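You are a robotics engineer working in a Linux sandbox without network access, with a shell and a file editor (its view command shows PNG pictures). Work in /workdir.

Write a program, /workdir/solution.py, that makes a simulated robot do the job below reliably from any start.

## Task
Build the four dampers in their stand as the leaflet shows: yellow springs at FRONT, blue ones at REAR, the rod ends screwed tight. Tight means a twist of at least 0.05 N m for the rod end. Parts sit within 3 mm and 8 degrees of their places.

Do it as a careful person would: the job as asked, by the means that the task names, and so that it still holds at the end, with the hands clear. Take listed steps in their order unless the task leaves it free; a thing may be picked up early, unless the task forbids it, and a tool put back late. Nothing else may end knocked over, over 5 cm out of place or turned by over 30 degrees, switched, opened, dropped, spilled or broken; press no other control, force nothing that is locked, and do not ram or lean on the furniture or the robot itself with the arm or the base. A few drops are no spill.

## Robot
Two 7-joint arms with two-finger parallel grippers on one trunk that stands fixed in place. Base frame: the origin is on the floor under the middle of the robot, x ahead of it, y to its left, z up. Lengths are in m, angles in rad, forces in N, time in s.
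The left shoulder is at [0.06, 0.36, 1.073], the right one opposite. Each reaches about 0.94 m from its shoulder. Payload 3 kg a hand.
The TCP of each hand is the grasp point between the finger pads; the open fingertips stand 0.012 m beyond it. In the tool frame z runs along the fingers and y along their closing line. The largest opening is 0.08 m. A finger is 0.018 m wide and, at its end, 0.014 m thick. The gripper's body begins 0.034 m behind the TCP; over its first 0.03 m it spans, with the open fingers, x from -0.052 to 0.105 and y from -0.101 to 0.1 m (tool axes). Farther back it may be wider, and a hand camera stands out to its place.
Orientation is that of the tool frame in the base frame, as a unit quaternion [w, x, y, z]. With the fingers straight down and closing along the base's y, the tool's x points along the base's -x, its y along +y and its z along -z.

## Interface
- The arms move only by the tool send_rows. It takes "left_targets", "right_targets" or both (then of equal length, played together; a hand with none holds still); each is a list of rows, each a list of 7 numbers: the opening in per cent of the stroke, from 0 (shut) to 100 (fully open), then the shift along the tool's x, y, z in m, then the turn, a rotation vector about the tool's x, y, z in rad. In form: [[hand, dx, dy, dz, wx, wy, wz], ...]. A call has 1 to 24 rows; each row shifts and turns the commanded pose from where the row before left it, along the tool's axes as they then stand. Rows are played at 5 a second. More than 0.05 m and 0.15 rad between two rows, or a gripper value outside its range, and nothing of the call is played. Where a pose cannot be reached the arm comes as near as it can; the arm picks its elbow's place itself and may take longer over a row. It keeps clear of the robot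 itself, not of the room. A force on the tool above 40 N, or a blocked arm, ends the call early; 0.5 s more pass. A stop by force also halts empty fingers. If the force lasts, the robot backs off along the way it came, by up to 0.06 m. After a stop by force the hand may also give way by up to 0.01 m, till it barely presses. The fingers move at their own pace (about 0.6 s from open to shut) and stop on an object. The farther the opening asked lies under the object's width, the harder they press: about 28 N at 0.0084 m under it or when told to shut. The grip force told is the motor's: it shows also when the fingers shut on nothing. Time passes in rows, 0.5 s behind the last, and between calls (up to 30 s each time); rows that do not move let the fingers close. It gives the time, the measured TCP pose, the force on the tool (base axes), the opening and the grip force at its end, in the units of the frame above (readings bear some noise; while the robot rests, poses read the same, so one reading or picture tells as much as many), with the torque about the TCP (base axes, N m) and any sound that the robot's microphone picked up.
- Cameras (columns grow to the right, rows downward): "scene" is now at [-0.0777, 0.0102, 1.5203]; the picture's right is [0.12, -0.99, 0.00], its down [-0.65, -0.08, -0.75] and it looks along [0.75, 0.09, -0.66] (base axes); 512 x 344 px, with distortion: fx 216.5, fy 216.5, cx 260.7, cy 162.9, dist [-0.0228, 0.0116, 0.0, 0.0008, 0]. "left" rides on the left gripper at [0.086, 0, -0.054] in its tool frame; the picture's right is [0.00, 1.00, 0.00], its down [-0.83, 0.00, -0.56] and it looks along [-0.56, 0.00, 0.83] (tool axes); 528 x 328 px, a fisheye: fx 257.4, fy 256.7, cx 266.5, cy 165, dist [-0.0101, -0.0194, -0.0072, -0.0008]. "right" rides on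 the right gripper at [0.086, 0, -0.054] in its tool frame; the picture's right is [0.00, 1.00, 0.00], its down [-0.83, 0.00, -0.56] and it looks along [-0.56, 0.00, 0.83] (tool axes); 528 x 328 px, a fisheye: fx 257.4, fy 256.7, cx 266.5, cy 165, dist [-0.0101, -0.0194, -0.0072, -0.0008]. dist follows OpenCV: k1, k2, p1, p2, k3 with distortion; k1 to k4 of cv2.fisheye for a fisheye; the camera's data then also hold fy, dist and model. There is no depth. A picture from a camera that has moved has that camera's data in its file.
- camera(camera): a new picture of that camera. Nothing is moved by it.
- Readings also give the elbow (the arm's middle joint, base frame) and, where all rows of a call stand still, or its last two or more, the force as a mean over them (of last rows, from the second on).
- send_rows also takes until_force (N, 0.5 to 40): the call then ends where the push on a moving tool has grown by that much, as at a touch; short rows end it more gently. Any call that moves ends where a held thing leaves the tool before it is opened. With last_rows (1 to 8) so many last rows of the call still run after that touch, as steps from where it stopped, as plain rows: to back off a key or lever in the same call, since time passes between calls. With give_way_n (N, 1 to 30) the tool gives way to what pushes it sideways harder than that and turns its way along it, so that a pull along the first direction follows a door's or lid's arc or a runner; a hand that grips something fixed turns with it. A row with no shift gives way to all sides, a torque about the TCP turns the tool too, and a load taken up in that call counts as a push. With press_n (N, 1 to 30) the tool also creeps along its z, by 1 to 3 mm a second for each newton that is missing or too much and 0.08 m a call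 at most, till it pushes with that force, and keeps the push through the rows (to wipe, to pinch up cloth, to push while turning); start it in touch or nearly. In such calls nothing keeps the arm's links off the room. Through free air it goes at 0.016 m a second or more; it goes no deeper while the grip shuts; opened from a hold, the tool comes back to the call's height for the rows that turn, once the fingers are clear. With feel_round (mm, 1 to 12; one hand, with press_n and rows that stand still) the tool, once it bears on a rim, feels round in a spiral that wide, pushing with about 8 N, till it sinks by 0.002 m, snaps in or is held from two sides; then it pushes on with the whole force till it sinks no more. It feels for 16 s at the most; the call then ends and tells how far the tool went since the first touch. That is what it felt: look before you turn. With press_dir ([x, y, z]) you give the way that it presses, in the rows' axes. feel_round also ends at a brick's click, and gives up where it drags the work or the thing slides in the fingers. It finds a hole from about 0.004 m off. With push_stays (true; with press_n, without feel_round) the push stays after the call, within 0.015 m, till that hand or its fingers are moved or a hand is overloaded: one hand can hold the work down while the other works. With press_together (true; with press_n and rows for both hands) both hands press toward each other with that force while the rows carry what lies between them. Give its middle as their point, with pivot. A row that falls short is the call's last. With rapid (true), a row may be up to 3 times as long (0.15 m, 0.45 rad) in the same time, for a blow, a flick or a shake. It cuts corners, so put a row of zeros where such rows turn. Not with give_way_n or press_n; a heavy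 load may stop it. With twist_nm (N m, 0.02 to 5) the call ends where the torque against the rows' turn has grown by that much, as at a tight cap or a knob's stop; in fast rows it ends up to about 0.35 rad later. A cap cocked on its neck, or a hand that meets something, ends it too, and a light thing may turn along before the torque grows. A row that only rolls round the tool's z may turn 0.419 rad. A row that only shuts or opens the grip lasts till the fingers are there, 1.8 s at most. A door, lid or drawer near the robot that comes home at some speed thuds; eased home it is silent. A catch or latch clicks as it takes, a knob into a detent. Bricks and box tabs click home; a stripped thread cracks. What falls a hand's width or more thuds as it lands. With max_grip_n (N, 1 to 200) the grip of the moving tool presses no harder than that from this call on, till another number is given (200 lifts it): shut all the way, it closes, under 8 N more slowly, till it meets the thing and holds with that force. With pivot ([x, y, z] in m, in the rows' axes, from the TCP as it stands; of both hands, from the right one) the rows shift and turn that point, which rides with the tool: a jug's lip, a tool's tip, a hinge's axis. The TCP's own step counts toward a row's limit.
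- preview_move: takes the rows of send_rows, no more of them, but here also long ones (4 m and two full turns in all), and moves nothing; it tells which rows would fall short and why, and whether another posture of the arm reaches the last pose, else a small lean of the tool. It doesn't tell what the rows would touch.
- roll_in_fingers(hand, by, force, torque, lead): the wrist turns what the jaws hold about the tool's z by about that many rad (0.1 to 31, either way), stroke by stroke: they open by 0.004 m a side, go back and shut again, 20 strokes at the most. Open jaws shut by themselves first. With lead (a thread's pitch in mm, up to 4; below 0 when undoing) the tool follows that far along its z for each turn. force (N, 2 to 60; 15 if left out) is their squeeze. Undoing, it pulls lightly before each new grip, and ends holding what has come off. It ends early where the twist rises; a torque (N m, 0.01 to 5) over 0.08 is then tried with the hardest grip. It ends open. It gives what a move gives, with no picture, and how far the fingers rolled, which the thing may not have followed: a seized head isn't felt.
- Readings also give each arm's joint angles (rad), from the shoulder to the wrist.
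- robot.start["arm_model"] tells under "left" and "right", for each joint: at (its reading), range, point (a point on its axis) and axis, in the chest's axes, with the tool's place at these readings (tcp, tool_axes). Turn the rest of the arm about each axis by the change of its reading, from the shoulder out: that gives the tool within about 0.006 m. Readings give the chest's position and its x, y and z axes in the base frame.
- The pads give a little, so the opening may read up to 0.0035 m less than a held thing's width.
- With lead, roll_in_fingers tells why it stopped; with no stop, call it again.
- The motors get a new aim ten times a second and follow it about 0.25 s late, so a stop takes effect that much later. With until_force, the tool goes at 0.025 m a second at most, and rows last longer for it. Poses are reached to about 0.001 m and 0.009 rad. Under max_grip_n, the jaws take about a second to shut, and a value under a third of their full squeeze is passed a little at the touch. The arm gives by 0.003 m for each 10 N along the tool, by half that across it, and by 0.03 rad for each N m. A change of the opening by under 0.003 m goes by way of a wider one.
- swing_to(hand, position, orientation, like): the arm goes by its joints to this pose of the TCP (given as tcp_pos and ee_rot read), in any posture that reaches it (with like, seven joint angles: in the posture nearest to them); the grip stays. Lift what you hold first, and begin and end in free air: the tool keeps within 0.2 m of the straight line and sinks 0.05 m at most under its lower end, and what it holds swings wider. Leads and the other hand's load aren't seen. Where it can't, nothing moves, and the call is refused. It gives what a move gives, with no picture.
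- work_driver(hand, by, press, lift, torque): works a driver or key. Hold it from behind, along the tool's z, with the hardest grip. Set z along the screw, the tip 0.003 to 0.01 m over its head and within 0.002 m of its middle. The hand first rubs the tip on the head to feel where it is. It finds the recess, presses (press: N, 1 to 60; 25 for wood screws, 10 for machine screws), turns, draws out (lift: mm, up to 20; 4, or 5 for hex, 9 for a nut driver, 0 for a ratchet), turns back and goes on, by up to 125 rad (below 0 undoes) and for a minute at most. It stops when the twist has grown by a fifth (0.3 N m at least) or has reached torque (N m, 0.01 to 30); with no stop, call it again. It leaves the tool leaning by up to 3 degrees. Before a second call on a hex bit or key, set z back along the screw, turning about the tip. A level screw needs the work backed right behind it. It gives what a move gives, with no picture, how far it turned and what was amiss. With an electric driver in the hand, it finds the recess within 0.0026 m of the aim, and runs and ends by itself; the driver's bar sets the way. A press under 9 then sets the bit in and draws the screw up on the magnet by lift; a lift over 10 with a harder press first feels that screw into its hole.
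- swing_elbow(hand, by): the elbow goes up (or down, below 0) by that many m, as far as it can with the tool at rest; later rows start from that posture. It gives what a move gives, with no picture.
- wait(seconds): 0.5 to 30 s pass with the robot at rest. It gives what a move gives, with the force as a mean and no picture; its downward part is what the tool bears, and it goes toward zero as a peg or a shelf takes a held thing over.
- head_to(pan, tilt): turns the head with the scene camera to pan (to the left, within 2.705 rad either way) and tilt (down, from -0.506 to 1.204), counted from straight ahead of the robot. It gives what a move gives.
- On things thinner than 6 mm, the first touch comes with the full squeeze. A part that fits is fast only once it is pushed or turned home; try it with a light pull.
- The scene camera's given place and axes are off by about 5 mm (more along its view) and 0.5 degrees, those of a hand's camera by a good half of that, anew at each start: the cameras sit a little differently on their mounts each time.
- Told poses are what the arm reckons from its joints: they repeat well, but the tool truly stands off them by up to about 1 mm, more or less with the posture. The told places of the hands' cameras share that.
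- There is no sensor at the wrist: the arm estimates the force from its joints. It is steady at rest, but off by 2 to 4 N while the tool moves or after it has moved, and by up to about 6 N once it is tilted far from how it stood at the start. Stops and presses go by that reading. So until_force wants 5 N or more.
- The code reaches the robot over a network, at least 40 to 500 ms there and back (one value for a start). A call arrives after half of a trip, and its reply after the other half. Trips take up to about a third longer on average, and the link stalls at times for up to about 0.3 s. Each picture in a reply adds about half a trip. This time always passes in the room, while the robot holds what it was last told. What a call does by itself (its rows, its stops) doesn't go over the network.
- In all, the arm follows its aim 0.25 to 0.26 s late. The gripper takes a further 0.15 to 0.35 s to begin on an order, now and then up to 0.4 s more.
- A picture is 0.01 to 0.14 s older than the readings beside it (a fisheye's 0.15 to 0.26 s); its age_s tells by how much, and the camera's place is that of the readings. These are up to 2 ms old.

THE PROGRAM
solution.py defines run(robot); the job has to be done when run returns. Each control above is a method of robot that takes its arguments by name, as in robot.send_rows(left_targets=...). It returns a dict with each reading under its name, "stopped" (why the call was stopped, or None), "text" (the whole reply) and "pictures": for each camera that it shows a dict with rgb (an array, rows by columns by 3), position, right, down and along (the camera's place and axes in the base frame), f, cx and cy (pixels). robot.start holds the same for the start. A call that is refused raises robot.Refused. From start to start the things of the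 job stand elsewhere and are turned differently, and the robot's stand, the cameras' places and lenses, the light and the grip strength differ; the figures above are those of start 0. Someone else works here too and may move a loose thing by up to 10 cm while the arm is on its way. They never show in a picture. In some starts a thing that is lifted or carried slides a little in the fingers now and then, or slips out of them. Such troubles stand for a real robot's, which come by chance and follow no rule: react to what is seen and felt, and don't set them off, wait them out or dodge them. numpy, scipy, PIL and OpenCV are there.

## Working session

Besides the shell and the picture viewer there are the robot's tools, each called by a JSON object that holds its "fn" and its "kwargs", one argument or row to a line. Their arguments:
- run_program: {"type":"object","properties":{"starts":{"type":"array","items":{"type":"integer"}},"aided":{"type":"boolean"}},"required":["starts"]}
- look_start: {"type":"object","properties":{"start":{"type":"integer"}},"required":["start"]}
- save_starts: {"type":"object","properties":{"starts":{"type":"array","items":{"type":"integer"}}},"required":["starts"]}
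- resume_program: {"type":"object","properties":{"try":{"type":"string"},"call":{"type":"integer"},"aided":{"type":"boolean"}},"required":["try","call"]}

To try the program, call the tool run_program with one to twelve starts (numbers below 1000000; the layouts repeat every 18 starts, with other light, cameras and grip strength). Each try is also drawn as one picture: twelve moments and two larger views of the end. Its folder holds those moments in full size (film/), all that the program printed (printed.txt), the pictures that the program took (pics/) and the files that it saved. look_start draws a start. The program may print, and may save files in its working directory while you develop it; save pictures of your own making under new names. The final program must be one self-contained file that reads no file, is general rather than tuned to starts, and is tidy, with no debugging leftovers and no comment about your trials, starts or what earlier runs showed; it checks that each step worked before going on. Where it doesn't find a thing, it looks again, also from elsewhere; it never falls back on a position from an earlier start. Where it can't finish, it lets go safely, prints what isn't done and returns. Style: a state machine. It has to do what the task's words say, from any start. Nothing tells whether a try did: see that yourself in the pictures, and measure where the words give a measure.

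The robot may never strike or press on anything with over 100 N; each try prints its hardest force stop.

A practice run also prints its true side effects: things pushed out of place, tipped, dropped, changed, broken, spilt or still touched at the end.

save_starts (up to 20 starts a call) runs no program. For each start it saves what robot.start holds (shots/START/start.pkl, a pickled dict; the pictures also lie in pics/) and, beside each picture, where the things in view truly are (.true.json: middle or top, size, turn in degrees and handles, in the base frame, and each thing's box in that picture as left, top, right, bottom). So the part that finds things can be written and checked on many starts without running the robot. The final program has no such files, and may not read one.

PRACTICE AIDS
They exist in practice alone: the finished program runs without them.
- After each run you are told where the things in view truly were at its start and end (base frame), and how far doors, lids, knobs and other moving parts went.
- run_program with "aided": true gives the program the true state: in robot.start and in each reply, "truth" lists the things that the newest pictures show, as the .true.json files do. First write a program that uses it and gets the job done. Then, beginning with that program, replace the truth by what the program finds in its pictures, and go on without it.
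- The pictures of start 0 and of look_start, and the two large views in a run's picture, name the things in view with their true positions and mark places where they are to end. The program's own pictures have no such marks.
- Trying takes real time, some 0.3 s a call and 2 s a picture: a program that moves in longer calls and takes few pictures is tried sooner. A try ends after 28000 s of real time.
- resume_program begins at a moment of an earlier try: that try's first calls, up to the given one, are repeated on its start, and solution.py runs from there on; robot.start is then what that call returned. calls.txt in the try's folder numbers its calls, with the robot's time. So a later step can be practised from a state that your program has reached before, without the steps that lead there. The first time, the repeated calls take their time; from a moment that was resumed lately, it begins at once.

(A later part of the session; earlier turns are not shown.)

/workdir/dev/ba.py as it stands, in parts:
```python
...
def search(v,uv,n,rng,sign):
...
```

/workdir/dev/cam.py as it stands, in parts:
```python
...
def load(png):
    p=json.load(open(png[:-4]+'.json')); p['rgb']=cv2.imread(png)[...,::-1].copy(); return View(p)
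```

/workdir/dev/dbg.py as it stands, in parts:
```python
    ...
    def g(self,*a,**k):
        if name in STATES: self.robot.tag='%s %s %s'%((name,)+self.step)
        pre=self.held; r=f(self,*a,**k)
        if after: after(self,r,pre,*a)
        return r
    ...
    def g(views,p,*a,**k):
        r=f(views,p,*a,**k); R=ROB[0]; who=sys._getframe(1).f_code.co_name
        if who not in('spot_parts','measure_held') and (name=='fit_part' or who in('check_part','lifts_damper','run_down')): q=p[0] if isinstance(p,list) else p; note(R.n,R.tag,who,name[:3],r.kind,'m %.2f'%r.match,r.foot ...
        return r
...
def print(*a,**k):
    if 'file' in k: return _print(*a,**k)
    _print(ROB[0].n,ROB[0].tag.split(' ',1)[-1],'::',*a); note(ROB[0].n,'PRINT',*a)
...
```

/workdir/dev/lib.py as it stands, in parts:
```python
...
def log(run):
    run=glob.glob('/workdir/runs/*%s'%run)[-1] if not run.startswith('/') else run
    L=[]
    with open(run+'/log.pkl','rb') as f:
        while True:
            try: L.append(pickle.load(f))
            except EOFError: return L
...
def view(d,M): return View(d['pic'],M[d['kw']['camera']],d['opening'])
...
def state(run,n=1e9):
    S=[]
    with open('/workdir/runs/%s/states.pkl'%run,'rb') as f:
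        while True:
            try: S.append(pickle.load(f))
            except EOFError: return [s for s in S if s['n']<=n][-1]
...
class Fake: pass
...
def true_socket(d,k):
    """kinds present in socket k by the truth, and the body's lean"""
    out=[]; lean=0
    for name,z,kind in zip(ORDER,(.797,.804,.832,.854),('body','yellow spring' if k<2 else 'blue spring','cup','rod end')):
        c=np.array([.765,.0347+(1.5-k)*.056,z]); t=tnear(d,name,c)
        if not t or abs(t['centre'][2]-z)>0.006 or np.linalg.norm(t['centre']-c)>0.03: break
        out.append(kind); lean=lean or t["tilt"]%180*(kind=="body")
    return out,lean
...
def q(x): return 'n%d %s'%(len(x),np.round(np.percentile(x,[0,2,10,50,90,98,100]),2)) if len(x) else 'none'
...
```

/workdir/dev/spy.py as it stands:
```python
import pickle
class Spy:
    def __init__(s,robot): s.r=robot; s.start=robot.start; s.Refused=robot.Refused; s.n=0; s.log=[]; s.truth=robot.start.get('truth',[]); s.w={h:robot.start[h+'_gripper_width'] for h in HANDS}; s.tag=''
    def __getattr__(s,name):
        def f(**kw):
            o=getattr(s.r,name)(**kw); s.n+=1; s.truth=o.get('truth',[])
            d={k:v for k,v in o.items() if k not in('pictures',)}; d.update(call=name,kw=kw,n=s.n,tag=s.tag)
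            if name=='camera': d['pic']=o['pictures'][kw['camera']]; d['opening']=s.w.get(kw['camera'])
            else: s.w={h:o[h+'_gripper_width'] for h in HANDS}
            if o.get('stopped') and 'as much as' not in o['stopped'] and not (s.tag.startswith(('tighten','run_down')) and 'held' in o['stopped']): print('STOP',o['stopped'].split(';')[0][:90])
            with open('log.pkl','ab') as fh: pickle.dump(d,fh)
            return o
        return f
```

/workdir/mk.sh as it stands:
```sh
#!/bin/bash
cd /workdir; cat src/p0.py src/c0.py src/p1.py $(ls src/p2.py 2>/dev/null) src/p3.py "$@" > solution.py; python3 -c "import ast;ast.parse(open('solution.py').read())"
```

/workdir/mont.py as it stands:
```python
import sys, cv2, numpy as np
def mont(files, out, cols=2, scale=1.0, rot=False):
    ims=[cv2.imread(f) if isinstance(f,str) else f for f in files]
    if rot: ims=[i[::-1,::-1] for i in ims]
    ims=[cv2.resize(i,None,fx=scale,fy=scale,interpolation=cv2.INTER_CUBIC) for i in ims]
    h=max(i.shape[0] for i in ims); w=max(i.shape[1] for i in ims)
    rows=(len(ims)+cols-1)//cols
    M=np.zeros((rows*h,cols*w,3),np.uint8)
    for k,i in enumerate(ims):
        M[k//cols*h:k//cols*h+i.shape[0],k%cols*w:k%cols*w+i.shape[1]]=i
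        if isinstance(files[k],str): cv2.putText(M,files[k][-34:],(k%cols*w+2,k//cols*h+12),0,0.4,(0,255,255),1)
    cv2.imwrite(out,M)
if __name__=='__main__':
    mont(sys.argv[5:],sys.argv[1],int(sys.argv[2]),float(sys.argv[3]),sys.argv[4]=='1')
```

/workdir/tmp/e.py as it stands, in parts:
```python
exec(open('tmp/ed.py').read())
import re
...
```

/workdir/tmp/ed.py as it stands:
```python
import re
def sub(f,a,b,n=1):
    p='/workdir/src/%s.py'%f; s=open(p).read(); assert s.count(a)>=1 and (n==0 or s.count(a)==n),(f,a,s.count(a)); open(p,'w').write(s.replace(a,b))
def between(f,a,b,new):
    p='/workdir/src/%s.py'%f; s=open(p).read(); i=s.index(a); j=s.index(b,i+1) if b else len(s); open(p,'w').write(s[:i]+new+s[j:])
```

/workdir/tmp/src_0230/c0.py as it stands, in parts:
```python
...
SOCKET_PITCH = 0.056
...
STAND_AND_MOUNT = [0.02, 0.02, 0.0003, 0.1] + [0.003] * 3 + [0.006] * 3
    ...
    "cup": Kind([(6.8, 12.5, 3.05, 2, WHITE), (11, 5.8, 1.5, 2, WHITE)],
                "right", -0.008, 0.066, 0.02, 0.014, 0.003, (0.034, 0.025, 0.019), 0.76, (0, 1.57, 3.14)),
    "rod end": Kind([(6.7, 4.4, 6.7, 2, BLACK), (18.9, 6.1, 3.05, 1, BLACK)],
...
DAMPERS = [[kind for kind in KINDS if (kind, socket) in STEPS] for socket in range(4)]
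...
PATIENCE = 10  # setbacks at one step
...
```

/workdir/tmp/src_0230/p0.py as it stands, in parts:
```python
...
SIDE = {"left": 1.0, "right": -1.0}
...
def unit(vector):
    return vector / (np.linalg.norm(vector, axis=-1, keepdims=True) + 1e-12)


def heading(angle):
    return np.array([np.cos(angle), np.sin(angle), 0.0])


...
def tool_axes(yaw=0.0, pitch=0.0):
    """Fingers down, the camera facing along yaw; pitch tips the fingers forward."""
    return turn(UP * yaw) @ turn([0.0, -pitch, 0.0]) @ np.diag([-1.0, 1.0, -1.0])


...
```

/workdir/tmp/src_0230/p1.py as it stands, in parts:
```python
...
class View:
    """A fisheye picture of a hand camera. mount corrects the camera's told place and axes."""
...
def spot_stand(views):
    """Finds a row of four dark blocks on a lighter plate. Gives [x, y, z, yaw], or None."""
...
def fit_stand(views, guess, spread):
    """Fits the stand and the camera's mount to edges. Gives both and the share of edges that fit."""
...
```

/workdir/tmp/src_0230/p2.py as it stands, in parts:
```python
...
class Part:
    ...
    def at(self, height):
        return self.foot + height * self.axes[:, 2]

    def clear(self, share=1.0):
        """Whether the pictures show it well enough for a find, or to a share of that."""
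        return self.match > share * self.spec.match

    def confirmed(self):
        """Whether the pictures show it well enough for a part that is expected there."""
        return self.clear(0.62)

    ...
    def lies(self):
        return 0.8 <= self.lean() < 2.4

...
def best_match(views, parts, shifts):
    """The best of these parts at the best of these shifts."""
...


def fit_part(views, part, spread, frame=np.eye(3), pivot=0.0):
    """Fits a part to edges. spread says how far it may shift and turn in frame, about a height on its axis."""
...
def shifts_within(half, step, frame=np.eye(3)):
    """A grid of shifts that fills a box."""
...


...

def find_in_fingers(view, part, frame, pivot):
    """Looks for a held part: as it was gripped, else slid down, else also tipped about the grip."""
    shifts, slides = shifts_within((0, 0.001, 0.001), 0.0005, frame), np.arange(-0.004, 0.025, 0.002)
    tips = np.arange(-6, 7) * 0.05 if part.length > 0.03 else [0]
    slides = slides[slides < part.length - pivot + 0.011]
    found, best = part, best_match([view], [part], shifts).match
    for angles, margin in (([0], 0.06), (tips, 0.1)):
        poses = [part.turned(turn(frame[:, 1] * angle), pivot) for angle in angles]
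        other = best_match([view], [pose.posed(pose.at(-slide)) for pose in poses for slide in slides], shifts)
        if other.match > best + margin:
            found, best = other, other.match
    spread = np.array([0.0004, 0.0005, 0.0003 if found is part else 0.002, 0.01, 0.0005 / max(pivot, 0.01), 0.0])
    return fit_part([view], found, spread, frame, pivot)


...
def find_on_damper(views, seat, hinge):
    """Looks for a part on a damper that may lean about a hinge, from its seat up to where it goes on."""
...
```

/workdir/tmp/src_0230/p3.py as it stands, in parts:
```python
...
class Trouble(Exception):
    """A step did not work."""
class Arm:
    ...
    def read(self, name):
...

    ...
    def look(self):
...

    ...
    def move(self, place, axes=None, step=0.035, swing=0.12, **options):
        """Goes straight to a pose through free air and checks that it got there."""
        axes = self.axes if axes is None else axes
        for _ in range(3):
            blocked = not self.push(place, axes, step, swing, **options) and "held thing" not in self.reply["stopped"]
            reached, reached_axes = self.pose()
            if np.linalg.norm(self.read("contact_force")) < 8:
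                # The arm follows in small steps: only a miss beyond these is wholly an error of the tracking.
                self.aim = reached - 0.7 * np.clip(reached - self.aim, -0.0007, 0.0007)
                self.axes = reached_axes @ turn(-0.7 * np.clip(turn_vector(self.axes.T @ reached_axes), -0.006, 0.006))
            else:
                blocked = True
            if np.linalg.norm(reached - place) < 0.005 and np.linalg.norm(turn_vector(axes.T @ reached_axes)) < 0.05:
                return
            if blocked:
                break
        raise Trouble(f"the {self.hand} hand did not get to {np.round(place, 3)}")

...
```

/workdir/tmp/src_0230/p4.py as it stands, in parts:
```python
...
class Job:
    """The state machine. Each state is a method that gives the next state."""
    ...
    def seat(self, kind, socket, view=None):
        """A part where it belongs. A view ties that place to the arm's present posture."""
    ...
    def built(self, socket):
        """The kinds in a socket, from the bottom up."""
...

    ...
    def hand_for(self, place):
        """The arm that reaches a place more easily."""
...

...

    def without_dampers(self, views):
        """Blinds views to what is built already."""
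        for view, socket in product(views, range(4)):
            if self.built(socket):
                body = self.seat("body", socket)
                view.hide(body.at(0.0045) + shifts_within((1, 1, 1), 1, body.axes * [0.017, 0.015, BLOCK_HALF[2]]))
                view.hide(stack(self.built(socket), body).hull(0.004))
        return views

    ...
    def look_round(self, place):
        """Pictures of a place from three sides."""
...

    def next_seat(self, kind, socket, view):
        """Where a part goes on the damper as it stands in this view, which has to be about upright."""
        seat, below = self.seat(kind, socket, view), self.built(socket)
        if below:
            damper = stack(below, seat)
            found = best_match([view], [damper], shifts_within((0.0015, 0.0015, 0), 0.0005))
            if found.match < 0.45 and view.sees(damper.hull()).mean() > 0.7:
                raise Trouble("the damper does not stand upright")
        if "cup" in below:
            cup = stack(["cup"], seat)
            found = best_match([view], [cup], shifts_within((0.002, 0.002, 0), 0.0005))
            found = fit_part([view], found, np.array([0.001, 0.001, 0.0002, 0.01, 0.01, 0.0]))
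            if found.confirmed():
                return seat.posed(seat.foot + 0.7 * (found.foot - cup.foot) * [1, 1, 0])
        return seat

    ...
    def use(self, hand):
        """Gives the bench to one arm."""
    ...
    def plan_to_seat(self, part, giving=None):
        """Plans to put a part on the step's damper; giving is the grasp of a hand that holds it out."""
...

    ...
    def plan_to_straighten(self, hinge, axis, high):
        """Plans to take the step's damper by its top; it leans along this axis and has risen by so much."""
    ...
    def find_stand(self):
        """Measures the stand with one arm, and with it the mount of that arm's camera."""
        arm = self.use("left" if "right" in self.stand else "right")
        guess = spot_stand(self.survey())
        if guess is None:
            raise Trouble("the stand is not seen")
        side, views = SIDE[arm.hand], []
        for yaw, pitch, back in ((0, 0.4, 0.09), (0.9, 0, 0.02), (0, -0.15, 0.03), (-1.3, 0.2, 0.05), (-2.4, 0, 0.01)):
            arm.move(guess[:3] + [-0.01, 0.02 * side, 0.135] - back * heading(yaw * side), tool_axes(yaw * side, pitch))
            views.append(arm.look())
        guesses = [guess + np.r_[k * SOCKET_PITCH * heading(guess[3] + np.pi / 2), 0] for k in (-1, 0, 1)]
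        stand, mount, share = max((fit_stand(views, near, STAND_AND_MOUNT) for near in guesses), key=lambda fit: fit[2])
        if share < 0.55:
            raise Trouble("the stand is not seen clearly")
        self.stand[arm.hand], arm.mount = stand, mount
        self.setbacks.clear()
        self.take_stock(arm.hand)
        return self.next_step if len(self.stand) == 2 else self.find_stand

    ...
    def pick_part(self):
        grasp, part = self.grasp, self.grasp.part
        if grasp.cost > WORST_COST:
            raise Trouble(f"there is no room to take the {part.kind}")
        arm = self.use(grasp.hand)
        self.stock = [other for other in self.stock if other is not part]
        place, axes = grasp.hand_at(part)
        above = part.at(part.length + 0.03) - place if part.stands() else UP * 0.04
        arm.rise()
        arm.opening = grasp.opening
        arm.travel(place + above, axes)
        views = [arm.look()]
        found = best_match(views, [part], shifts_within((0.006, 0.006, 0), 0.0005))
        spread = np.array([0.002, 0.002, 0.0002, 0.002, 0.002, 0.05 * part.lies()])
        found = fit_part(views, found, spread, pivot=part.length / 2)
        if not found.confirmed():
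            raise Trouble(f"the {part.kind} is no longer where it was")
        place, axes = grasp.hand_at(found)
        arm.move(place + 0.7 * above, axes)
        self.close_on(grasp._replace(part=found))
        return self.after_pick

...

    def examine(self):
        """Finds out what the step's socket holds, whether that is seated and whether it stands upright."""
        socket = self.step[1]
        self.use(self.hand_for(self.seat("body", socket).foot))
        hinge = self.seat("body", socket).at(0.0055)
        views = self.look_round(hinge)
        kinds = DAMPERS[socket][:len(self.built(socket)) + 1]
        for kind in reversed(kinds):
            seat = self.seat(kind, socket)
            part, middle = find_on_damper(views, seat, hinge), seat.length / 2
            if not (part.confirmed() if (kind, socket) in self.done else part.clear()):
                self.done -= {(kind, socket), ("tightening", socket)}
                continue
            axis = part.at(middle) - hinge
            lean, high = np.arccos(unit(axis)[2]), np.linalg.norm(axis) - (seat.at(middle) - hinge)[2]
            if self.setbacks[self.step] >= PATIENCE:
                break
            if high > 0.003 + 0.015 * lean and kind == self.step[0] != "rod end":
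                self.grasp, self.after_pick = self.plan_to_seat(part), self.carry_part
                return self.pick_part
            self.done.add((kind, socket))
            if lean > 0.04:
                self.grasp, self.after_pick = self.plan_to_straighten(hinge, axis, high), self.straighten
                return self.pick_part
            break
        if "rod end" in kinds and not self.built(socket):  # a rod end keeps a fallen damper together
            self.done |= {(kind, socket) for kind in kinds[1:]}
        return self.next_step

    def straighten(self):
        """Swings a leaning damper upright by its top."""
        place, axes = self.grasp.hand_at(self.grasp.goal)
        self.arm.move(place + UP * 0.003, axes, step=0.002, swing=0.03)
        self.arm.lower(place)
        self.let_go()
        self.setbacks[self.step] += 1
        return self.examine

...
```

```bash
cd /workdir && python3 - <<'E'
exec(open('tmp/ed.py').read())
sub('c0','"right", -0.008, 0.066, 0.02, 0.014, 0.003','"right", -0.008, 0.066, 0.02, 0.016, 0.003')
sub('p2','''def find_in_fingers(''','''def find_again(view, part):
    """Looks for a part where it has been seen, and else near there."""
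    spread = np.array([0.002, 0.002, 0.0002, 0.002, 0.002, 0.05 * part.lies()])
    for reach in (0.0015, 0.006):
        found = best_match([view], [part], shifts_within((reach, reach, 0), 0.0005))
        found = fit_part([view], found, spread, pivot=part.length / 2)
        if found.clear(1.1):
            break
    return found


def find_in_fingers(''')
between('p4','''        views = [arm.look()]
        found = best_match(views, [part]''','''        if not found.confirmed():
            raise Trouble(f"the {part.kind} is no longer''','''        found = find_again(arm.look(), part)
''')
between('p4','''    def examine(self):''','''    def straighten(self):''','''    def examine(self):
        """Finds out what the step's socket holds, whether that is seated and whether it stands upright."""
        socket = self.step[1]
        self.use(self.hand_for(self.seat("body", socket).foot))
        hinge = self.seat("body", socket).at(0.0055)
        kinds = DAMPERS[socket][:len(self.built(socket)) + 1]
        top = self.top_part(kinds, hinge)
        for kind in kinds[kinds.index(top.kind) + 1 if top else 0:]:
            self.done -= {(kind, socket), ("tightening", socket)}
        if not top and "rod end" in kinds:  # a rod end keeps a fallen damper together
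            self.done |= {(kind, socket) for kind in kinds[1:]}
        if not top or self.setbacks[self.step] >= PATIENCE:
            return self.next_step
        axis, upright = (part.at(part.length / 2) - hinge for part in (top, self.seat(top.kind, socket)))
        lean, high = np.arccos(unit(axis)[2]), np.linalg.norm(axis) - upright[2]
        if high > 0.003 + 0.015 * lean and top.kind == self.step[0] != "rod end":
            self.grasp, self.after_pick = self.plan_to_seat(top), self.carry_part
            return self.pick_part
        self.done.add((top.kind, socket))
        if lean > 0.04:
            self.grasp, self.after_pick = self.plan_to_straighten(hinge, axis, high), self.straighten
            return self.pick_part
        return self.next_step

''')
sub('p4','''    def next_seat(self''','''    def top_part(self, kinds, hinge):
        """The uppermost of these kinds that is seen on the step's damper, or None."""
        socket, views, top = self.step[1], self.look_round(hinge), None
        for kind in kinds:
            part = find_on_damper(views, self.seat(kind, socket), hinge)
            if part.confirmed() if (kind, socket) in self.done else part.clear():
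                top = part
            elif kind != "body":  # a spring may hide the body
                break
        return top

    def next_seat(self''')
between('p4','''        side, views = SIDE[arm.hand], []
        for yaw, pitch, back''','''        self.stand[arm.hand], arm.mount''','''        for _ in range(3):
            views = self.look_at_stand(guess)
            guesses = [guess + np.r_[k * SOCKET_PITCH * heading(guess[3] + np.pi / 2), 0] for k in range(-3, 4)]
            fits = [fit_stand(views, near, STAND_AND_MOUNT) for near in guesses + list(self.stand.values())]
            stand, mount, share = max(fits, key=lambda fit: fit[2])
            if share < 0.55 or np.linalg.norm((stand - guess)[:2]) < SOCKET_PITCH / 2:
                break
            guess = stand
        if share < 0.55:
            raise Trouble("the stand is not seen clearly")
        if any(np.linalg.norm((stand - other)[:2]) > 0.01 for other in self.stand.values()):
            self.stand.clear()
            raise Trouble("the arms see the stand in different places")
''')
sub('p4','''    def without_dampers(self''','''    def look_at_stand(self, stand):
        """Pictures of the stand with the camera turned and tilted in several ways."""
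        side, views = SIDE[self.arm.hand], []
        for yaw, pitch, back in ((0, 0.4, 0.09), (0.9, 0, 0.02), (0, -0.15, 0.03), (-1.3, 0.2, 0.05), (-2.4, 0, 0.01)):
            place = stand[:3] + [-0.01, 0.02 * side, 0.135] - back * heading(yaw * side)
            self.arm.move(place, tool_axes(yaw * side, pitch))
            views.append(self.arm.look())
        return views

    def without_dampers(self''')
E
cat > tmp/st2.py <<'E'
exec(open('dev/lib.py').read())
from multiprocessing import Pool
def one(r):
    L=[]
    with open('runs/%s/log.pkl'%r,'rb') as f:
        for _ in range(70): L.append(pickle.load(f))
    out=[]
    for h in ('right','left'):
        P=[d for d in L if 'pic' in d and d['kw']['camera']==h][:8]
        V=[View(d['pic'],np.zeros(6),d['opening']) for d in P]; g=spot_stand(V[:3])
        F=[fit_stand(V[3:],g+np.r_[k*SOCKET_PITCH*heading(g[3]+np.pi/2),0],STAND_AND_MOUNT) for k in range(-3,4)]
        ok=[np.linalg.norm(f[0][:2]-[.765,.035])<.004 for f in F]
        out.append((max([f[2] for f,o in zip(F,ok) if o]+[0]),max(f[2] for f,o in zip(F,ok) if not o),np.linalg.norm(g[:2]-[.765,.035])*1e3))
    return out
R=[f.split('/')[1] for f in sorted(glob.glob('runs/05[0125]*/log.pkl'))]
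A=np.array(sum(Pool(4).map(one,R),[])); print(q(A[:,0]),q(A[:,1]),q(A[:,0]-A[:,1]),q(A[:,2]),sep='\n')
E
time python3 tmp/st2.py; nproc
```

```text
n72 [0.62 0.64 0.78 0.92 0.97 0.99 0.99]
n72 [0.51 0.53 0.61 0.7  0.73 0.74 0.77]
n72 [0.01 0.09 0.16 0.22 0.26 0.27 0.27]
n72 [  1.     3.25   5.04   9.22  15.05  59.46 110.11]
2
real	5m24.491s
user	10m41.005s
sys	0m1.371s
```

```bash
cd /workdir && cat > tmp/ex.py <<'E'
exec(open('dev/lib.py').read())
from multiprocessing import Pool
def one(r):
    L=log(r); out=[]; P=[d for d in L if 'pic' in d and d['tag'].startswith('examine')]
    for i in range(0,len(P)-2,3):
        ds=P[i:i+3]; d=ds[-1]
        if ds[2]['n']-ds[0]['n']>8 or i>30: break
        try: s=state(r,d['n'])
        except Exception: s=state(r)
        k=int(d['tag'][-1]); kinds,lean=true_socket(d,k)
        if len(kinds)<3 and not ('rod' in d['tag'] or 'insp' in d['tag']): continue
        rb=Fake(); rb.start=[x for x in L if 'left_tcp_pos' in x][0]; rb.start.setdefault('chest position',[0,0,1.073]); j=Job(rb); j.stand=s['stand']; j.arm=j.arms[d['kw']['camera']]
        V=[view(x,s['mount']) for x in ds]; hinge=j.seat('body',k).at(.0055)
        F=[find_on_damper(V,j.seat(kind,k),hinge) for kind in DAMPERS[k]]
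        out.append('%s %d n%d lean %d: '%(r[:3]+r[9:],d['n'],len(kinds),lean)+' '.join('%.2f/%d'%(f.match/f.spec.match,np.degrees(np.arccos(unit(f.at(f.length/2)-hinge)[2]))) for f in F))
    return out
R=[f.split('/')[1] for f in sorted(glob.glob('runs/05[0245]*/log.pkl')) if '55_start54' not in f]
for o in sum(Pool(4).map(one,R),[]): print(o)
E
time python3 tmp/ex.py
```

```text
05212 623 n3 lean 20: 0.75/21 1.26/19 0.54/23 1.04/19
05212 645 n4 lean 0: 0.74/2 1.27/1 0.98/1 1.34/0
05212 1367 n3 lean 18: 0.78/25 1.06/17 1.07/17 1.28/17
05212 1389 n2 lean 26: 0.68/22 1.16/23 1.15/24 1.28/24
05212 1411 n4 lean 0: 0.60/4 1.27/0 1.15/0 1.30/0
05215 448 n0 lean 0: 0.31/15 0.08/10 0.33/23 0.81/15
05248 687 n4 lean 16: 0.72/23 1.04/17 1.02/16 1.35/15
05248 705 n4 lean 0: 0.77/6 1.25/1 0.91/0 1.27/0
05415 448 n0 lean 0: 0.50/18 0.06/12 0.51/25 0.58/17
05415 1417 n4 lean 11: 0.98/20 1.33/10 0.88/10 1.37/11
05415 1437 n4 lean 0: 0.90/4 1.28/0 1.03/0 1.43/0
05550 357 n3 lean 12: 0.90/14 1.28/11 1.07/12 0.74/15
05550 376 n3 lean 0: 0.83/4 1.27/0 1.30/0 0.56/27
05553 482 n3 lean 0: 0.89/3 1.30/0 1.30/0 0.65/15
05553 605 n3 lean 0: 0.86/7 1.28/0 1.30/0 0.67/27
05553 666 n4 lean 16: 0.92/19 1.19/16 1.06/16 1.46/15
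05553 685 n4 lean 0: 0.85/11 1.34/1 1.07/0 1.42/0
05553 1526 n3 lean 19: 0.68/23 1.37/16 1.03/17 1.37/18
05553 1548 n4 lean 0: 0.70/5 1.29/0 1.02/0 1.32/0
05556 347 n3 lean 12: 0.90/15 0.85/11 1.08/12 0.61/24
05556 365 n3 lean 0: 0.78/3 1.19/1 1.19/0 0.74/26
05558 1263 n0 lean 0: 0.55/22 0.17/15 0.49/24 0.81/16
05558 1274 n0 lean 0: 0.63/7 0.07/9 0.58/24 0.65/27
05558 1285 n0 lean 0: 0.54/20 0.04/12 0.59/24 0.58/28
05561 431 n3 lean 14: 0.86/19 0.70/14 0.95/14 0.58/23
05561 449 n3 lean 0: 0.74/4 1.06/0 1.22/0 0.65/25
real	2m42.923s
user	5m10.956s
sys	0m8.758s
```

```bash
cd /workdir && python3 - <<'E'
import glob,re,collections
G=collections.defaultdict(list)
for f in glob.glob('runs/04[5-9]*/notes.txt')+glob.glob('runs/05*/notes.txt'):
    if '55_start54' in f: continue
    for l in open(f):
        m=re.search(r'find_on_damper fit (.*) m ([-\d.]+) .*err \[(.*)\]',l)
        if m: e=max(abs(int(x)) for x in m[3].split()); G[m[1].split()[-1],e<5].append(float(m[2]))
for k,v in sorted(G.items()): v.sort(); print(k,len(v),v[:5] if k[1] else v[-5:])
exec(open('tmp/ed.py').read())
between('p4','''        socket, views, top = self.step[1]''','''    def next_seat''','''        socket, views = self.step[1], self.look_round(hinge)
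        parts = [find_on_damper(views, self.seat(kind, socket), hinge) for kind in kinds]
        if len(parts) > 2 and not parts[1].clear(0.45):  # nothing stays up without the spring
            del parts[1:]
        return next((part for part in parts[::-1] if part.clear(0.7 if (part.kind, socket) in self.done else 1)), None)

''')
E
cat dev/two.py dr.sh
```

```text
('body', False) 83 [0.28, 0.28, 0.29, 0.29, 0.3]
('body', True) 38 [0.54, 0.57, 0.57, 0.58, 0.58]
('cup', False) 12 [0.53, 0.53, 0.54, 0.54, 0.55]
('cup', True) 24 [0.72, 0.75, 0.76, 0.76, 0.77]
('end', False) 17 [0.45, 0.46, 0.5, 0.5, 0.53]
('end', True) 36 [0.43, 0.45, 0.47, 0.49, 0.51]
('spring', False) 42 [0.08, 0.09, 0.09, 0.1, 0.13]
('spring', True) 16 [0.39, 0.66, 0.71, 0.91, 0.92]
del STAGES[2:]; del STEPS[8:]
#!/bin/bash
sed "s/%DROPS%/$1/; s/%NST%/$2/" dev/drop.py > tmp/drop.py; ./mk.sh src/p4.py dev/spy.py dev/dbg.py tmp/drop.py
```

```bash
cd /workdir && echo 'del STAGES[4:]; del STEPS[16:]' > dev/four.py; ./mk.sh src/p4.py dev/spy.py dev/dbg.py dev/four.py
```

```text
(no output)
```

{"fn": "run_program", "kwargs": {
  "starts": [54,53,50,56,62,63,64,65,66,67],
  "aided": true
}}

```text
start 54: the program ran to its end; ended at 1009 s after 597 calls; force stops 0; side effects: none; picture: runs/056_start54/film.png
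truly, at the start (base frame, m): damper body middle [0.791, 0.429, 0.793], turned -97.0 degrees; damper spring middle [0.643, 0.36, 0.778], turned -71.0 degrees; spring cup middle [0.78, -0.146, 0.758], turned -112.0 degrees; damper body middle [0.786, 0.385, 0.793], turned -97.0 degrees; damper spring middle [0.672, 0.277, 0.778], turned -71.0 degrees; spring cup middle [0.764, -0.187, 0.758], turned -112.0 degrees; damper body middle [0.781, 0.341, 0.793], turned -97.0 degrees; damper spring middle [0.686, 0.236, 0.778], turned -71.0 degrees; spring cup middle [0.747, -0.227, 0.758], turned -112.0 degrees; damper body middle [0.776, 0.298, 0.793], turned -97.0 degrees; damper spring middle [0.658, 0.319, 0.778], turned -71.0 degrees; spring cup middle [0.73, -0.268, 0.758], turned -112.0 degrees; rod end middle [0.74, -0.129, 0.765], turned -112.0 degrees; rod end middle [0.723, -0.17, 0.765], turned -112.0 degrees; rod end middle [0.706, -0.211, 0.765], turned -112.0 degrees; rod end middle [0.689, -0.251, 0.765], turned -112.0 degrees
truly, at the end (base frame, m): damper body middle [0.765, -0.049, 0.797], turned -90.0 degrees; damper spring middle [0.765, 0.119, 0.804], turned -50.0 degrees; spring cup middle [0.781, -0.146, 0.758], turned -113.0 degrees; damper body middle [0.765, 0.006, 0.797], turned -90.0 degrees; damper spring middle [0.765, 0.061, 0.804], turned -52.0 degrees; spring cup middle [0.766, 0.006, 0.832], turned -119.0 degrees; damper body middle [0.765, 0.119, 0.797], turned -90.0 degrees; damper spring middle [0.766, 0.006, 0.804], turned -80.0 degrees; spring cup middle [0.765, 0.119, 0.832], turned -105.0 degrees; damper body middle [0.765, 0.062, 0.797], turned -91.0 degrees; damper spring middle [0.764, -0.048, 0.804], turned -80.0 degrees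; spring cup middle [0.765, 0.062, 0.832], turned -90.0 degrees; rod end middle [0.765, 0.062, 0.856], turned -149.0 degrees; rod end middle [0.765, 0.006, 0.856], turned -170.0 degrees; rod end middle [0.765, 0.119, 0.856], turned -149.0 degrees; rod end middle [0.69, -0.251, 0.765], turned -113.0 degrees

start 53: the program ran to its end; ended at 787 s after 507 calls; force stops 0; side effects: none; picture: runs/056_start53/film.png
truly, at the start (base frame, m): damper body middle [0.812, 0.399, 0.793], turned -66.0 degrees; damper spring middle [0.65, 0.326, 0.778], turned -62.0 degrees; spring cup middle [0.809, -0.14, 0.758], turned -95.0 degrees; damper body middle [0.83, 0.359, 0.793], turned -66.0 degrees; damper spring middle [0.692, 0.249, 0.778], turned -62.0 degrees; spring cup middle [0.806, -0.184, 0.758], turned -95.0 degrees; damper body middle [0.848, 0.319, 0.793], turned -66.0 degrees; damper spring middle [0.712, 0.21, 0.778], turned -62.0 degrees; spring cup middle [0.802, -0.227, 0.758], turned -95.0 degrees; damper body middle [0.866, 0.279, 0.793], turned -66.0 degrees; damper spring middle [0.671, 0.287, 0.778], turned -62.0 degrees; spring cup middle [0.798, -0.271, 0.758], turned -95.0 degrees; rod end middle [0.766, -0.136, 0.765], turned -95.0 degrees; rod end middle [0.762, -0.18, 0.765], turned -95.0 degrees; rod end middle [0.758, -0.224, 0.765], turned -95.0 degrees; rod end middle [0.755, -0.268, 0.765], turned -95.0 degrees
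truly, at the end (base frame, m): damper body middle [0.765, -0.049, 0.797], turned -90.0 degrees; damper spring middle [0.765, 0.12, 0.804], turned -51.0 degrees; spring cup middle [0.765, -0.049, 0.832], turned -101.0 degrees; damper body middle [0.765, 0.007, 0.797], turned -90.0 degrees; damper spring middle [0.766, 0.062, 0.804], turned -50.0 degrees; spring cup middle [0.765, 0.007, 0.832], turned -121.0 degrees; damper body middle [0.765, 0.063, 0.797], turned -90.0 degrees; damper spring middle [0.766, 0.007, 0.804], turned -69.0 degrees; spring cup middle [0.765, 0.12, 0.832], turned -111.0 degrees; damper body middle [0.765, 0.119, 0.797], turned -90.0 degrees; damper spring middle [0.766, -0.049, 0.804], turned -80.0 degrees; spring cup middle [0.766, 0.062, 0.832], turned -70.0 degrees; rod end middle [0.765, 0.063, 0.856], turned -150.0 degrees; rod end middle [0.765, 0.007, 0.856], turned -170.0 degrees; rod end middle [0.765, 0.119, 0.856], turned -149.0 degrees; rod end middle [0.765, -0.049, 0.856], turned -180.0 degrees

start 50: the program ran to its end; ended at 797 s after 460 calls; force stops 0; side effects: none; picture: runs/056_start50/film.png
truly, at the start (base frame, m): damper body middle [0.853, 0.402, 0.793], turned -72.0 degrees; damper spring middle [0.626, 0.266, 0.778], turned -93.0 degrees; spring cup middle [0.755, -0.23, 0.758], turned -112.0 degrees; damper body middle [0.867, 0.36, 0.793], turned -72.0 degrees; damper spring middle [0.622, 0.178, 0.778], turned -93.0 degrees; spring cup middle [0.739, -0.271, 0.758], turned -112.0 degrees; damper body middle [0.881, 0.319, 0.793], turned -72.0 degrees; damper spring middle [0.62, 0.134, 0.778], turned -93.0 degrees; spring cup middle [0.722, -0.312, 0.758], turned -112.0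 degrees; damper body middle [0.895, 0.277, 0.793], turned -72.0 degrees; damper spring middle [0.624, 0.222, 0.778], turned -93.0 degrees; spring cup middle [0.706, -0.353, 0.758], turned -112.0 degrees; rod end middle [0.714, -0.214, 0.765], turned -112.0 degrees; rod end middle [0.698, -0.255, 0.765], turned -112.0 degrees; rod end middle [0.681, -0.296, 0.765], turned -112.0 degrees; rod end middle [0.665, -0.337, 0.765], turned -112.0 degrees
truly, at the end (base frame, m): damper body middle [0.765, -0.049, 0.797], turned -90.0 degrees; damper spring middle [0.765, 0.12, 0.804], turned -130.0 degrees; spring cup middle [0.765, 0.119, 0.832], turned -92.0 degrees; damper body middle [0.765, 0.007, 0.797], turned -90.0 degrees; damper spring middle [0.765, 0.063, 0.804], turned -130.0 degrees; spring cup middle [0.765, 0.063, 0.832], turned -100.0 degrees; damper body middle [0.765, 0.063, 0.797], turned -90.0 degrees; damper spring middle [0.765, 0.008, 0.804], turned -91.0 degrees; spring cup middle [0.765, 0.007, 0.832], turned -117.0 degrees; damper body middle [0.765, 0.119, 0.797], turned -90.0 degrees; damper spring middle [0.765, -0.048, 0.804], turned -101.0 degrees; spring cup middle [0.765, -0.048, 0.832], turned -118.0 degrees; rod end middle [0.765, 0.063, 0.856], turned -150.0 degrees; rod end middle [0.765, 0.007, 0.856], turned -170.0 degrees; rod end middle [0.765, 0.119, 0.856], turned -149.0 degrees; rod end middle [0.765, -0.049, 0.856], turned 178.0 degrees

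start 56: the program ran to its end; ended at 728 s after 474 calls; force stops 0; side effects: none; picture: runs/056_start56/film.png
truly, at the start (base frame, m): damper body middle [0.833, 0.368, 0.793], turned -69.0 degrees; damper spring middle [0.664, 0.403, 0.778], turned -73.0 degrees; spring cup middle [0.66, -0.11, 0.758], turned -75.0 degrees; damper body middle [0.849, 0.327, 0.793], turned -69.0 degrees; damper spring middle [0.69, 0.318, 0.778], turned -73.0 degrees; spring cup middle [0.672, -0.153, 0.758], turned -75.0 degrees; damper body middle [0.864, 0.286, 0.793], turned -69.0 degrees; damper spring middle [0.703, 0.276, 0.778], turned -73.0 degrees; spring cup middle [0.684, -0.195, 0.758], turned -75.0 degrees; damper body middle [0.88, 0.245, 0.793], turned -69.0 degrees; damper spring middle [0.677, 0.36, 0.778], turned -73.0 degrees; spring cup middle [0.695, -0.238, 0.758], turned -75.0 degrees; rod end middle [0.618, -0.122, 0.765], turned -75.0 degrees; rod end middle [0.629, -0.164, 0.765], turned -75.0 degrees; rod end middle [0.641, -0.207, 0.765], turned -75.0 degrees; rod end middle [0.653, -0.249, 0.765], turned -75.0 degrees
truly, at the end (base frame, m): damper body middle [0.765, -0.05, 0.797], turned -90.0 degrees; damper spring middle [0.766, 0.119, 0.804], turned -50.0 degrees; spring cup middle [0.765, -0.05, 0.832], turned -70.0 degrees; damper body middle [0.765, 0.006, 0.797], turned -90.0 degrees; damper spring middle [0.766, 0.062, 0.804], turned -49.0 degrees; spring cup middle [0.765, 0.006, 0.832], turned -43.0 degrees; damper body middle [0.766, 0.062, 0.797], turned -90.0 degrees; damper spring middle [0.765, 0.006, 0.804], turned -80.0 degrees; spring cup middle [0.766, 0.062, 0.832], turned -20.0 degrees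; damper body middle [0.765, 0.119, 0.797], turned -90.0 degrees; damper spring middle [0.765, -0.05, 0.804], turned -91.0 degrees; spring cup middle [0.766, 0.119, 0.832], turned -29.0 degrees; rod end middle [0.765, 0.006, 0.856], turned 8.0 degrees; rod end middle [0.766, 0.062, 0.856], turned 30.0 degrees; rod end middle [0.765, -0.05, 0.856], turned -2.0 degrees; rod end middle [0.765, 0.119, 0.856], turned -150.0 degrees

start 62: the program ran to its end; ended at 828 s after 472 calls; force stops 0; side effects: none; picture: runs/056_start62/film.png
truly, at the start (base frame, m): damper body middle [0.881, 0.334, 0.793], turned -112.0 degrees; damper spring middle [0.653, 0.368, 0.778], turned -111.0 degrees; spring cup middle [0.679, -0.157, 0.758], turned -60.0 degrees; damper body middle [0.865, 0.293, 0.793], turned -112.0 degrees; damper spring middle [0.621, 0.286, 0.778], turned -111.0 degrees; spring cup middle [0.701, -0.195, 0.758], turned -60.0 degrees; damper body middle [0.848, 0.252, 0.793], turned -112.0 degrees; damper spring middle [0.605, 0.245, 0.778], turned -111.0 degrees; spring cup middle [0.723, -0.233, 0.758], turned -60.0 degrees; damper body middle [0.832, 0.211, 0.793], turned -112.0 degrees; damper spring middle [0.637, 0.327, 0.778], turned -111.0 degrees; spring cup middle [0.746, -0.27, 0.758], turned -60.0 degrees; rod end middle [0.641, -0.179, 0.765], turned -60.0 degrees; rod end middle [0.663, -0.217, 0.765], turned -60.0 degrees; rod end middle [0.685, -0.255, 0.765], turned -60.0 degrees; rod end middle [0.708, -0.293, 0.765], turned -60.0 degrees
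truly, at the end (base frame, m): damper body middle [0.765, 0.119, 0.797], turned -90.0 degrees; damper spring middle [0.766, 0.119, 0.804], turned -130.0 degrees; spring cup middle [0.765, -0.049, 0.832], turned -59.0 degrees; damper body middle [0.765, 0.063, 0.797], turned -90.0 degrees; damper spring middle [0.766, 0.062, 0.804], turned -137.0 degrees; spring cup middle [0.765, 0.006, 0.832], turned -37.0 degrees; damper body middle [0.765, 0.007, 0.797], turned -90.0 degrees; damper spring middle [0.765, 0.006, 0.804], turned -110.0 degrees; spring cup middle [0.766, 0.062, 0.832], turned -25.0 degrees; damper body middle [0.765, -0.049, 0.797], turned -91.0 degrees; damper spring middle [0.765, -0.05, 0.804], turned -120.0 degrees; spring cup middle [0.765, 0.119, 0.832], turned -29.0 degrees; rod end middle [0.765, -0.049, 0.856], turned 0.0 degrees; rod end middle [0.765, 0.119, 0.856], turned 30.0 degrees; rod end middle [0.765, 0.007, 0.856], turned 7.0 degrees; rod end middle [0.765, 0.063, 0.856], turned 32.0 degrees

start 63: the program ran to its end; ended at 895 s after 506 calls; force stops 0; side effects: none; picture: runs/056_start63/film.png
truly, at the start (base frame, m): damper body middle [0.829, 0.405, 0.793], turned -81.0 degrees; damper spring middle [0.664, 0.3, 0.778], turned -78.0 degrees; spring cup middle [0.867, -0.22, 0.758], turned -100.0 degrees; damper body middle [0.836, 0.361, 0.793], turned -81.0 degrees; damper spring middle [0.681, 0.213, 0.778], turned -78.0 degrees; spring cup middle [0.859, -0.264, 0.758], turned -100.0 degrees; damper body middle [0.843, 0.318, 0.793], turned -81.0 degrees; damper spring middle [0.69, 0.17, 0.778], turned -78.0 degrees; spring cup middle [0.851, -0.307, 0.758], turned -100.0 degrees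; damper body middle [0.849, 0.274, 0.793], turned -81.0 degrees; damper spring middle [0.673, 0.257, 0.778], turned -78.0 degrees; spring cup middle [0.843, -0.35, 0.758], turned -100.0 degrees; rod end middle [0.824, -0.213, 0.765], turned -100.0 degrees; rod end middle [0.816, -0.256, 0.765], turned -100.0 degrees; rod end middle [0.808, -0.299, 0.765], turned -100.0 degrees; rod end middle [0.8, -0.342, 0.765], turned -100.0 degrees
truly, at the end (base frame, m): damper body middle [0.765, -0.049, 0.797], turned -90.0 degrees; damper spring middle [0.766, 0.062, 0.804], turned -50.0 degrees; spring cup middle [0.765, 0.119, 0.832], turned -89.0 degrees; damper body middle [0.765, 0.007, 0.797], turned -92.0 degrees; damper spring middle [0.765, 0.119, 0.804], turned -36.0 degrees; spring cup middle [0.765, 0.063, 0.832], turned -99.0 degrees; damper body middle [0.765, 0.063, 0.797], turned -91.0 degrees; damper spring middle [0.766, 0.006, 0.804], turned -80.0 degrees; spring cup middle [0.765, -0.049, 0.832], turned -97.0 degrees; damper body middle [0.765, 0.118, 0.797], turned -90.0 degrees; damper spring middle [0.765, -0.048, 0.804], turned -86.0 degrees; spring cup middle [0.766, 0.007, 0.832], turned -119.0 degrees; rod end middle [0.765, 0.063, 0.856], turned -150.0 degrees; rod end middle [0.765, 0.007, 0.856], turned -170.0 degrees; rod end middle [0.765, 0.118, 0.856], turned -149.0 degrees; rod end middle [0.765, -0.049, 0.856], turned -180.0 degrees

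start 64: the program ran to its end; ended at 779 s after 508 calls; force stops 0; side effects: none; picture: runs/056_start64/film.png
truly, at the start (base frame, m): damper body middle [0.782, 0.331, 0.793], turned -81.0 degrees; damper spring middle [0.609, 0.317, 0.778], turned -63.0 degrees; spring cup middle [0.801, -0.121, 0.758], turned -82.0 degrees; damper body middle [0.789, 0.288, 0.793], turned -81.0 degrees; damper spring middle [0.649, 0.239, 0.778], turned -63.0 degrees; spring cup middle [0.807, -0.164, 0.758], turned -82.0 degrees; damper body middle [0.796, 0.244, 0.793], turned -81.0 degrees; damper spring middle [0.669, 0.2, 0.778], turned -63.0 degrees; spring cup middle [0.814, -0.208, 0.758], turned -82.0 degrees; damper body middle [0.802, 0.201, 0.793], turned -81.0 degrees; damper spring middle [0.629, 0.278, 0.778], turned -63.0 degrees; spring cup middle [0.82, -0.252, 0.758], turned -82.0 degrees; rod end middle [0.757, -0.127, 0.765], turned -82.0 degrees; rod end middle [0.764, -0.171, 0.765], turned -82.0 degrees; rod end middle [0.77, -0.214, 0.765], turned -82.0 degrees; rod end middle [0.777, -0.258, 0.765], turned -82.0 degrees
truly, at the end (base frame, m): damper body middle [0.765, -0.049, 0.797], turned -90.0 degrees; damper spring middle [0.765, 0.063, 0.804], turned -51.0 degrees; spring cup middle [0.765, -0.05, 0.832], turned -76.0 degrees; damper body middle [0.765, 0.007, 0.797], turned -90.0 degrees; damper spring middle [0.765, 0.12, 0.804], turned -50.0 degrees; spring cup middle [0.764, 0.007, 0.832], turned -40.0 degrees; damper body middle [0.765, 0.119, 0.797], turned -90.0 degrees; damper spring middle [0.764, 0.007, 0.804], turned -62.0 degrees; spring cup middle [0.765, 0.063, 0.832], turned -20.0 degrees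; damper body middle [0.765, 0.063, 0.797], turned -91.0 degrees; damper spring middle [0.765, -0.05, 0.804], turned -79.0 degrees; spring cup middle [0.765, 0.12, 0.832], turned -30.0 degrees; rod end middle [0.765, 0.007, 0.856], turned -170.0 degrees; rod end middle [0.765, -0.049, 0.856], turned -11.0 degrees; rod end middle [0.765, 0.119, 0.856], turned -150.0 degrees; rod end middle [0.765, 0.063, 0.856], turned 30.0 degrees

start 65: the program ran to its end; ended at 859 s after 507 calls; force stops 0; side effects: none; picture: runs/056_start65/film.png
truly, at the start (base frame, m): damper body middle [0.821, 0.387, 0.793], turned -88.0 degrees; damper spring middle [0.741, 0.393, 0.778], turned -102.0 degrees; spring cup middle [0.784, -0.169, 0.758], turned -81.0 degrees; damper body middle [0.823, 0.343, 0.793], turned -88.0 degrees; damper spring middle [0.722, 0.307, 0.778], turned -102.0 degrees; spring cup middle [0.791, -0.213, 0.758], turned -81.0 degrees; damper body middle [0.824, 0.299, 0.793], turned -88.0 degrees; damper spring middle [0.713, 0.264, 0.778], turned -102.0 degrees; spring cup middle [0.798, -0.256, 0.758], turned -81.0 degrees; damper body middle [0.825, 0.255, 0.793], turned -88.0 degrees; damper spring middle [0.731, 0.35, 0.778], turned -102.0 degrees; spring cup middle [0.805, -0.3, 0.758], turned -81.0 degrees; rod end middle [0.741, -0.176, 0.765], turned -81.0 degrees; rod end middle [0.748, -0.22, 0.765], turned -81.0 degrees; rod end middle [0.755, -0.263, 0.765], turned -81.0 degrees; rod end middle [0.762, -0.307, 0.765], turned -81.0 degrees
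truly, at the end (base frame, m): damper body middle [0.765, -0.049, 0.797], turned -92.0 degrees; damper spring middle [0.766, 0.118, 0.804], turned -129.0 degrees; spring cup middle [0.764, -0.049, 0.832], turned -84.0 degrees; damper body middle [0.765, 0.007, 0.797], turned -90.0 degrees; damper spring middle [0.766, 0.063, 0.804], turned -129.0 degrees; spring cup middle [0.764, 0.007, 0.832], turned -14.0 degrees; damper body middle [0.765, 0.063, 0.797], turned -90.0 degrees; damper spring middle [0.764, 0.007, 0.804], turned -101.0 degrees; spring cup middle [0.766, 0.063, 0.832], turned -30.0 degrees; damper body middle [0.765, 0.119, 0.797], turned -90.0 degrees; damper spring middle [0.764, -0.048, 0.804], turned -121.0 degrees; spring cup middle [0.765, 0.118, 0.832], turned -30.0 degrees; rod end middle [0.765, 0.007, 0.856], turned 21.0 degrees; rod end middle [0.765, 0.063, 0.856], turned 30.0 degrees; rod end middle [0.765, -0.049, 0.856], turned -7.0 degrees; rod end middle [0.765, 0.119, 0.856], turned -155.0 degrees

start 66: the program ran to its end; ended at 814 s after 487 calls; force stops 0; side effects: none; picture: runs/056_start66/film.png
truly, at the start (base frame, m): damper body middle [0.808, 0.382, 0.793], turned -92.0 degrees; damper spring middle [0.612, 0.322, 0.778], turned -71.0 degrees; spring cup middle [0.789, -0.215, 0.758], turned -113.0 degrees; damper body middle [0.806, 0.339, 0.793], turned -92.0 degrees; damper spring middle [0.641, 0.238, 0.778], turned -71.0 degrees; spring cup middle [0.771, -0.255, 0.758], turned -113.0 degrees; damper body middle [0.804, 0.295, 0.793], turned -92.0 degrees; damper spring middle [0.655, 0.197, 0.778], turned -71.0 degrees; spring cup middle [0.754, -0.295, 0.758], turned -113.0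 degrees; damper body middle [0.802, 0.251, 0.793], turned -92.0 degrees; damper spring middle [0.626, 0.28, 0.778], turned -71.0 degrees; spring cup middle [0.736, -0.336, 0.758], turned -113.0 degrees; rod end middle [0.749, -0.197, 0.765], turned -113.0 degrees; rod end middle [0.731, -0.238, 0.765], turned -113.0 degrees; rod end middle [0.714, -0.278, 0.765], turned -113.0 degrees; rod end middle [0.696, -0.318, 0.765], turned -113.0 degrees
truly, at the end (base frame, m): damper body middle [0.765, -0.049, 0.797], turned -90.0 degrees; damper spring middle [0.765, 0.062, 0.804], turned -53.0 degrees; spring cup middle [0.765, 0.12, 0.832], turned -90.0 degrees; damper body middle [0.765, 0.007, 0.797], turned -90.0 degrees; damper spring middle [0.764, 0.12, 0.804], turned -51.0 degrees; spring cup middle [0.765, 0.063, 0.832], turned -105.0 degrees; damper body middle [0.765, 0.119, 0.797], turned -90.0 degrees; damper spring middle [0.765, 0.007, 0.804], turned -70.0 degrees; spring cup middle [0.765, 0.007, 0.832], turned -120.0 degrees; damper body middle [0.765, 0.063, 0.797], turned -90.0 degrees; damper spring middle [0.766, -0.049, 0.804], turned -80.0 degrees; spring cup middle [0.765, -0.048, 0.832], turned -110.0 degrees; rod end middle [0.765, 0.063, 0.856], turned -151.0 degrees; rod end middle [0.765, 0.007, 0.856], turned -170.0 degrees; rod end middle [0.765, 0.119, 0.856], turned -149.0 degrees; rod end middle [0.765, -0.049, 0.856], turned -180.0 degrees

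start 67: the program ran to its end; ended at 814 s after 463 calls; force stops 0; side effects: none; picture: runs/056_start67/film.png
truly, at the start (base frame, m): damper body middle [0.88, 0.319, 0.793], turned -108.0 degrees; damper spring middle [0.74, 0.409, 0.778], turned -116.0 degrees; spring cup middle [0.688, -0.091, 0.758], turned -87.0 degrees; damper body middle [0.867, 0.277, 0.793], turned -108.0 degrees; damper spring middle [0.7, 0.33, 0.778], turned -116.0 degrees; spring cup middle [0.69, -0.135, 0.758], turned -87.0 degrees; damper body middle [0.853, 0.236, 0.793], turned -108.0 degrees; damper spring middle [0.681, 0.291, 0.778], turned -116.0 degrees; spring cup middle [0.691, -0.179, 0.758], turned -87.0 degrees; damper body middle [0.839, 0.194, 0.793], turned -108.0 degrees; damper spring middle [0.72, 0.37, 0.778], turned -116.0 degrees; spring cup middle [0.693, -0.223, 0.758], turned -87.0 degrees; rod end middle [0.644, -0.093, 0.765], turned -87.0 degrees; rod end middle [0.646, -0.137, 0.765], turned -87.0 degrees; rod end middle [0.648, -0.181, 0.765], turned -87.0 degrees; rod end middle [0.65, -0.225, 0.765], turned -87.0 degrees
truly, at the end (base frame, m): damper body middle [0.765, -0.05, 0.797], turned -91.0 degrees; damper spring middle [0.766, 0.063, 0.804], turned -129.0 degrees; spring cup middle [0.765, 0.118, 0.832], turned -90.0 degrees; damper body middle [0.765, 0.062, 0.797], turned -90.0 degrees; damper spring middle [0.766, 0.118, 0.804], turned -130.0 degrees; spring cup middle [0.765, 0.063, 0.832], turned -99.0 degrees; damper body middle [0.765, 0.118, 0.797], turned -90.0 degrees; damper spring middle [0.766, 0.007, 0.804], turned -130.0 degrees; spring cup middle [0.765, -0.05, 0.832], turned -90.0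 degrees; damper body middle [0.765, 0.007, 0.797], turned -90.0 degrees; damper spring middle [0.765, -0.05, 0.804], turned -140.0 degrees; spring cup middle [0.765, 0.007, 0.832], turned -38.0 degrees; rod end middle [0.765, 0.062, 0.856], turned -149.0 degrees; rod end middle [0.765, -0.05, 0.856], turned -180.0 degrees; rod end middle [0.765, 0.118, 0.856], turned -150.0 degrees; rod end middle [0.765, 0.007, 0.856], turned 10.0 degrees
```

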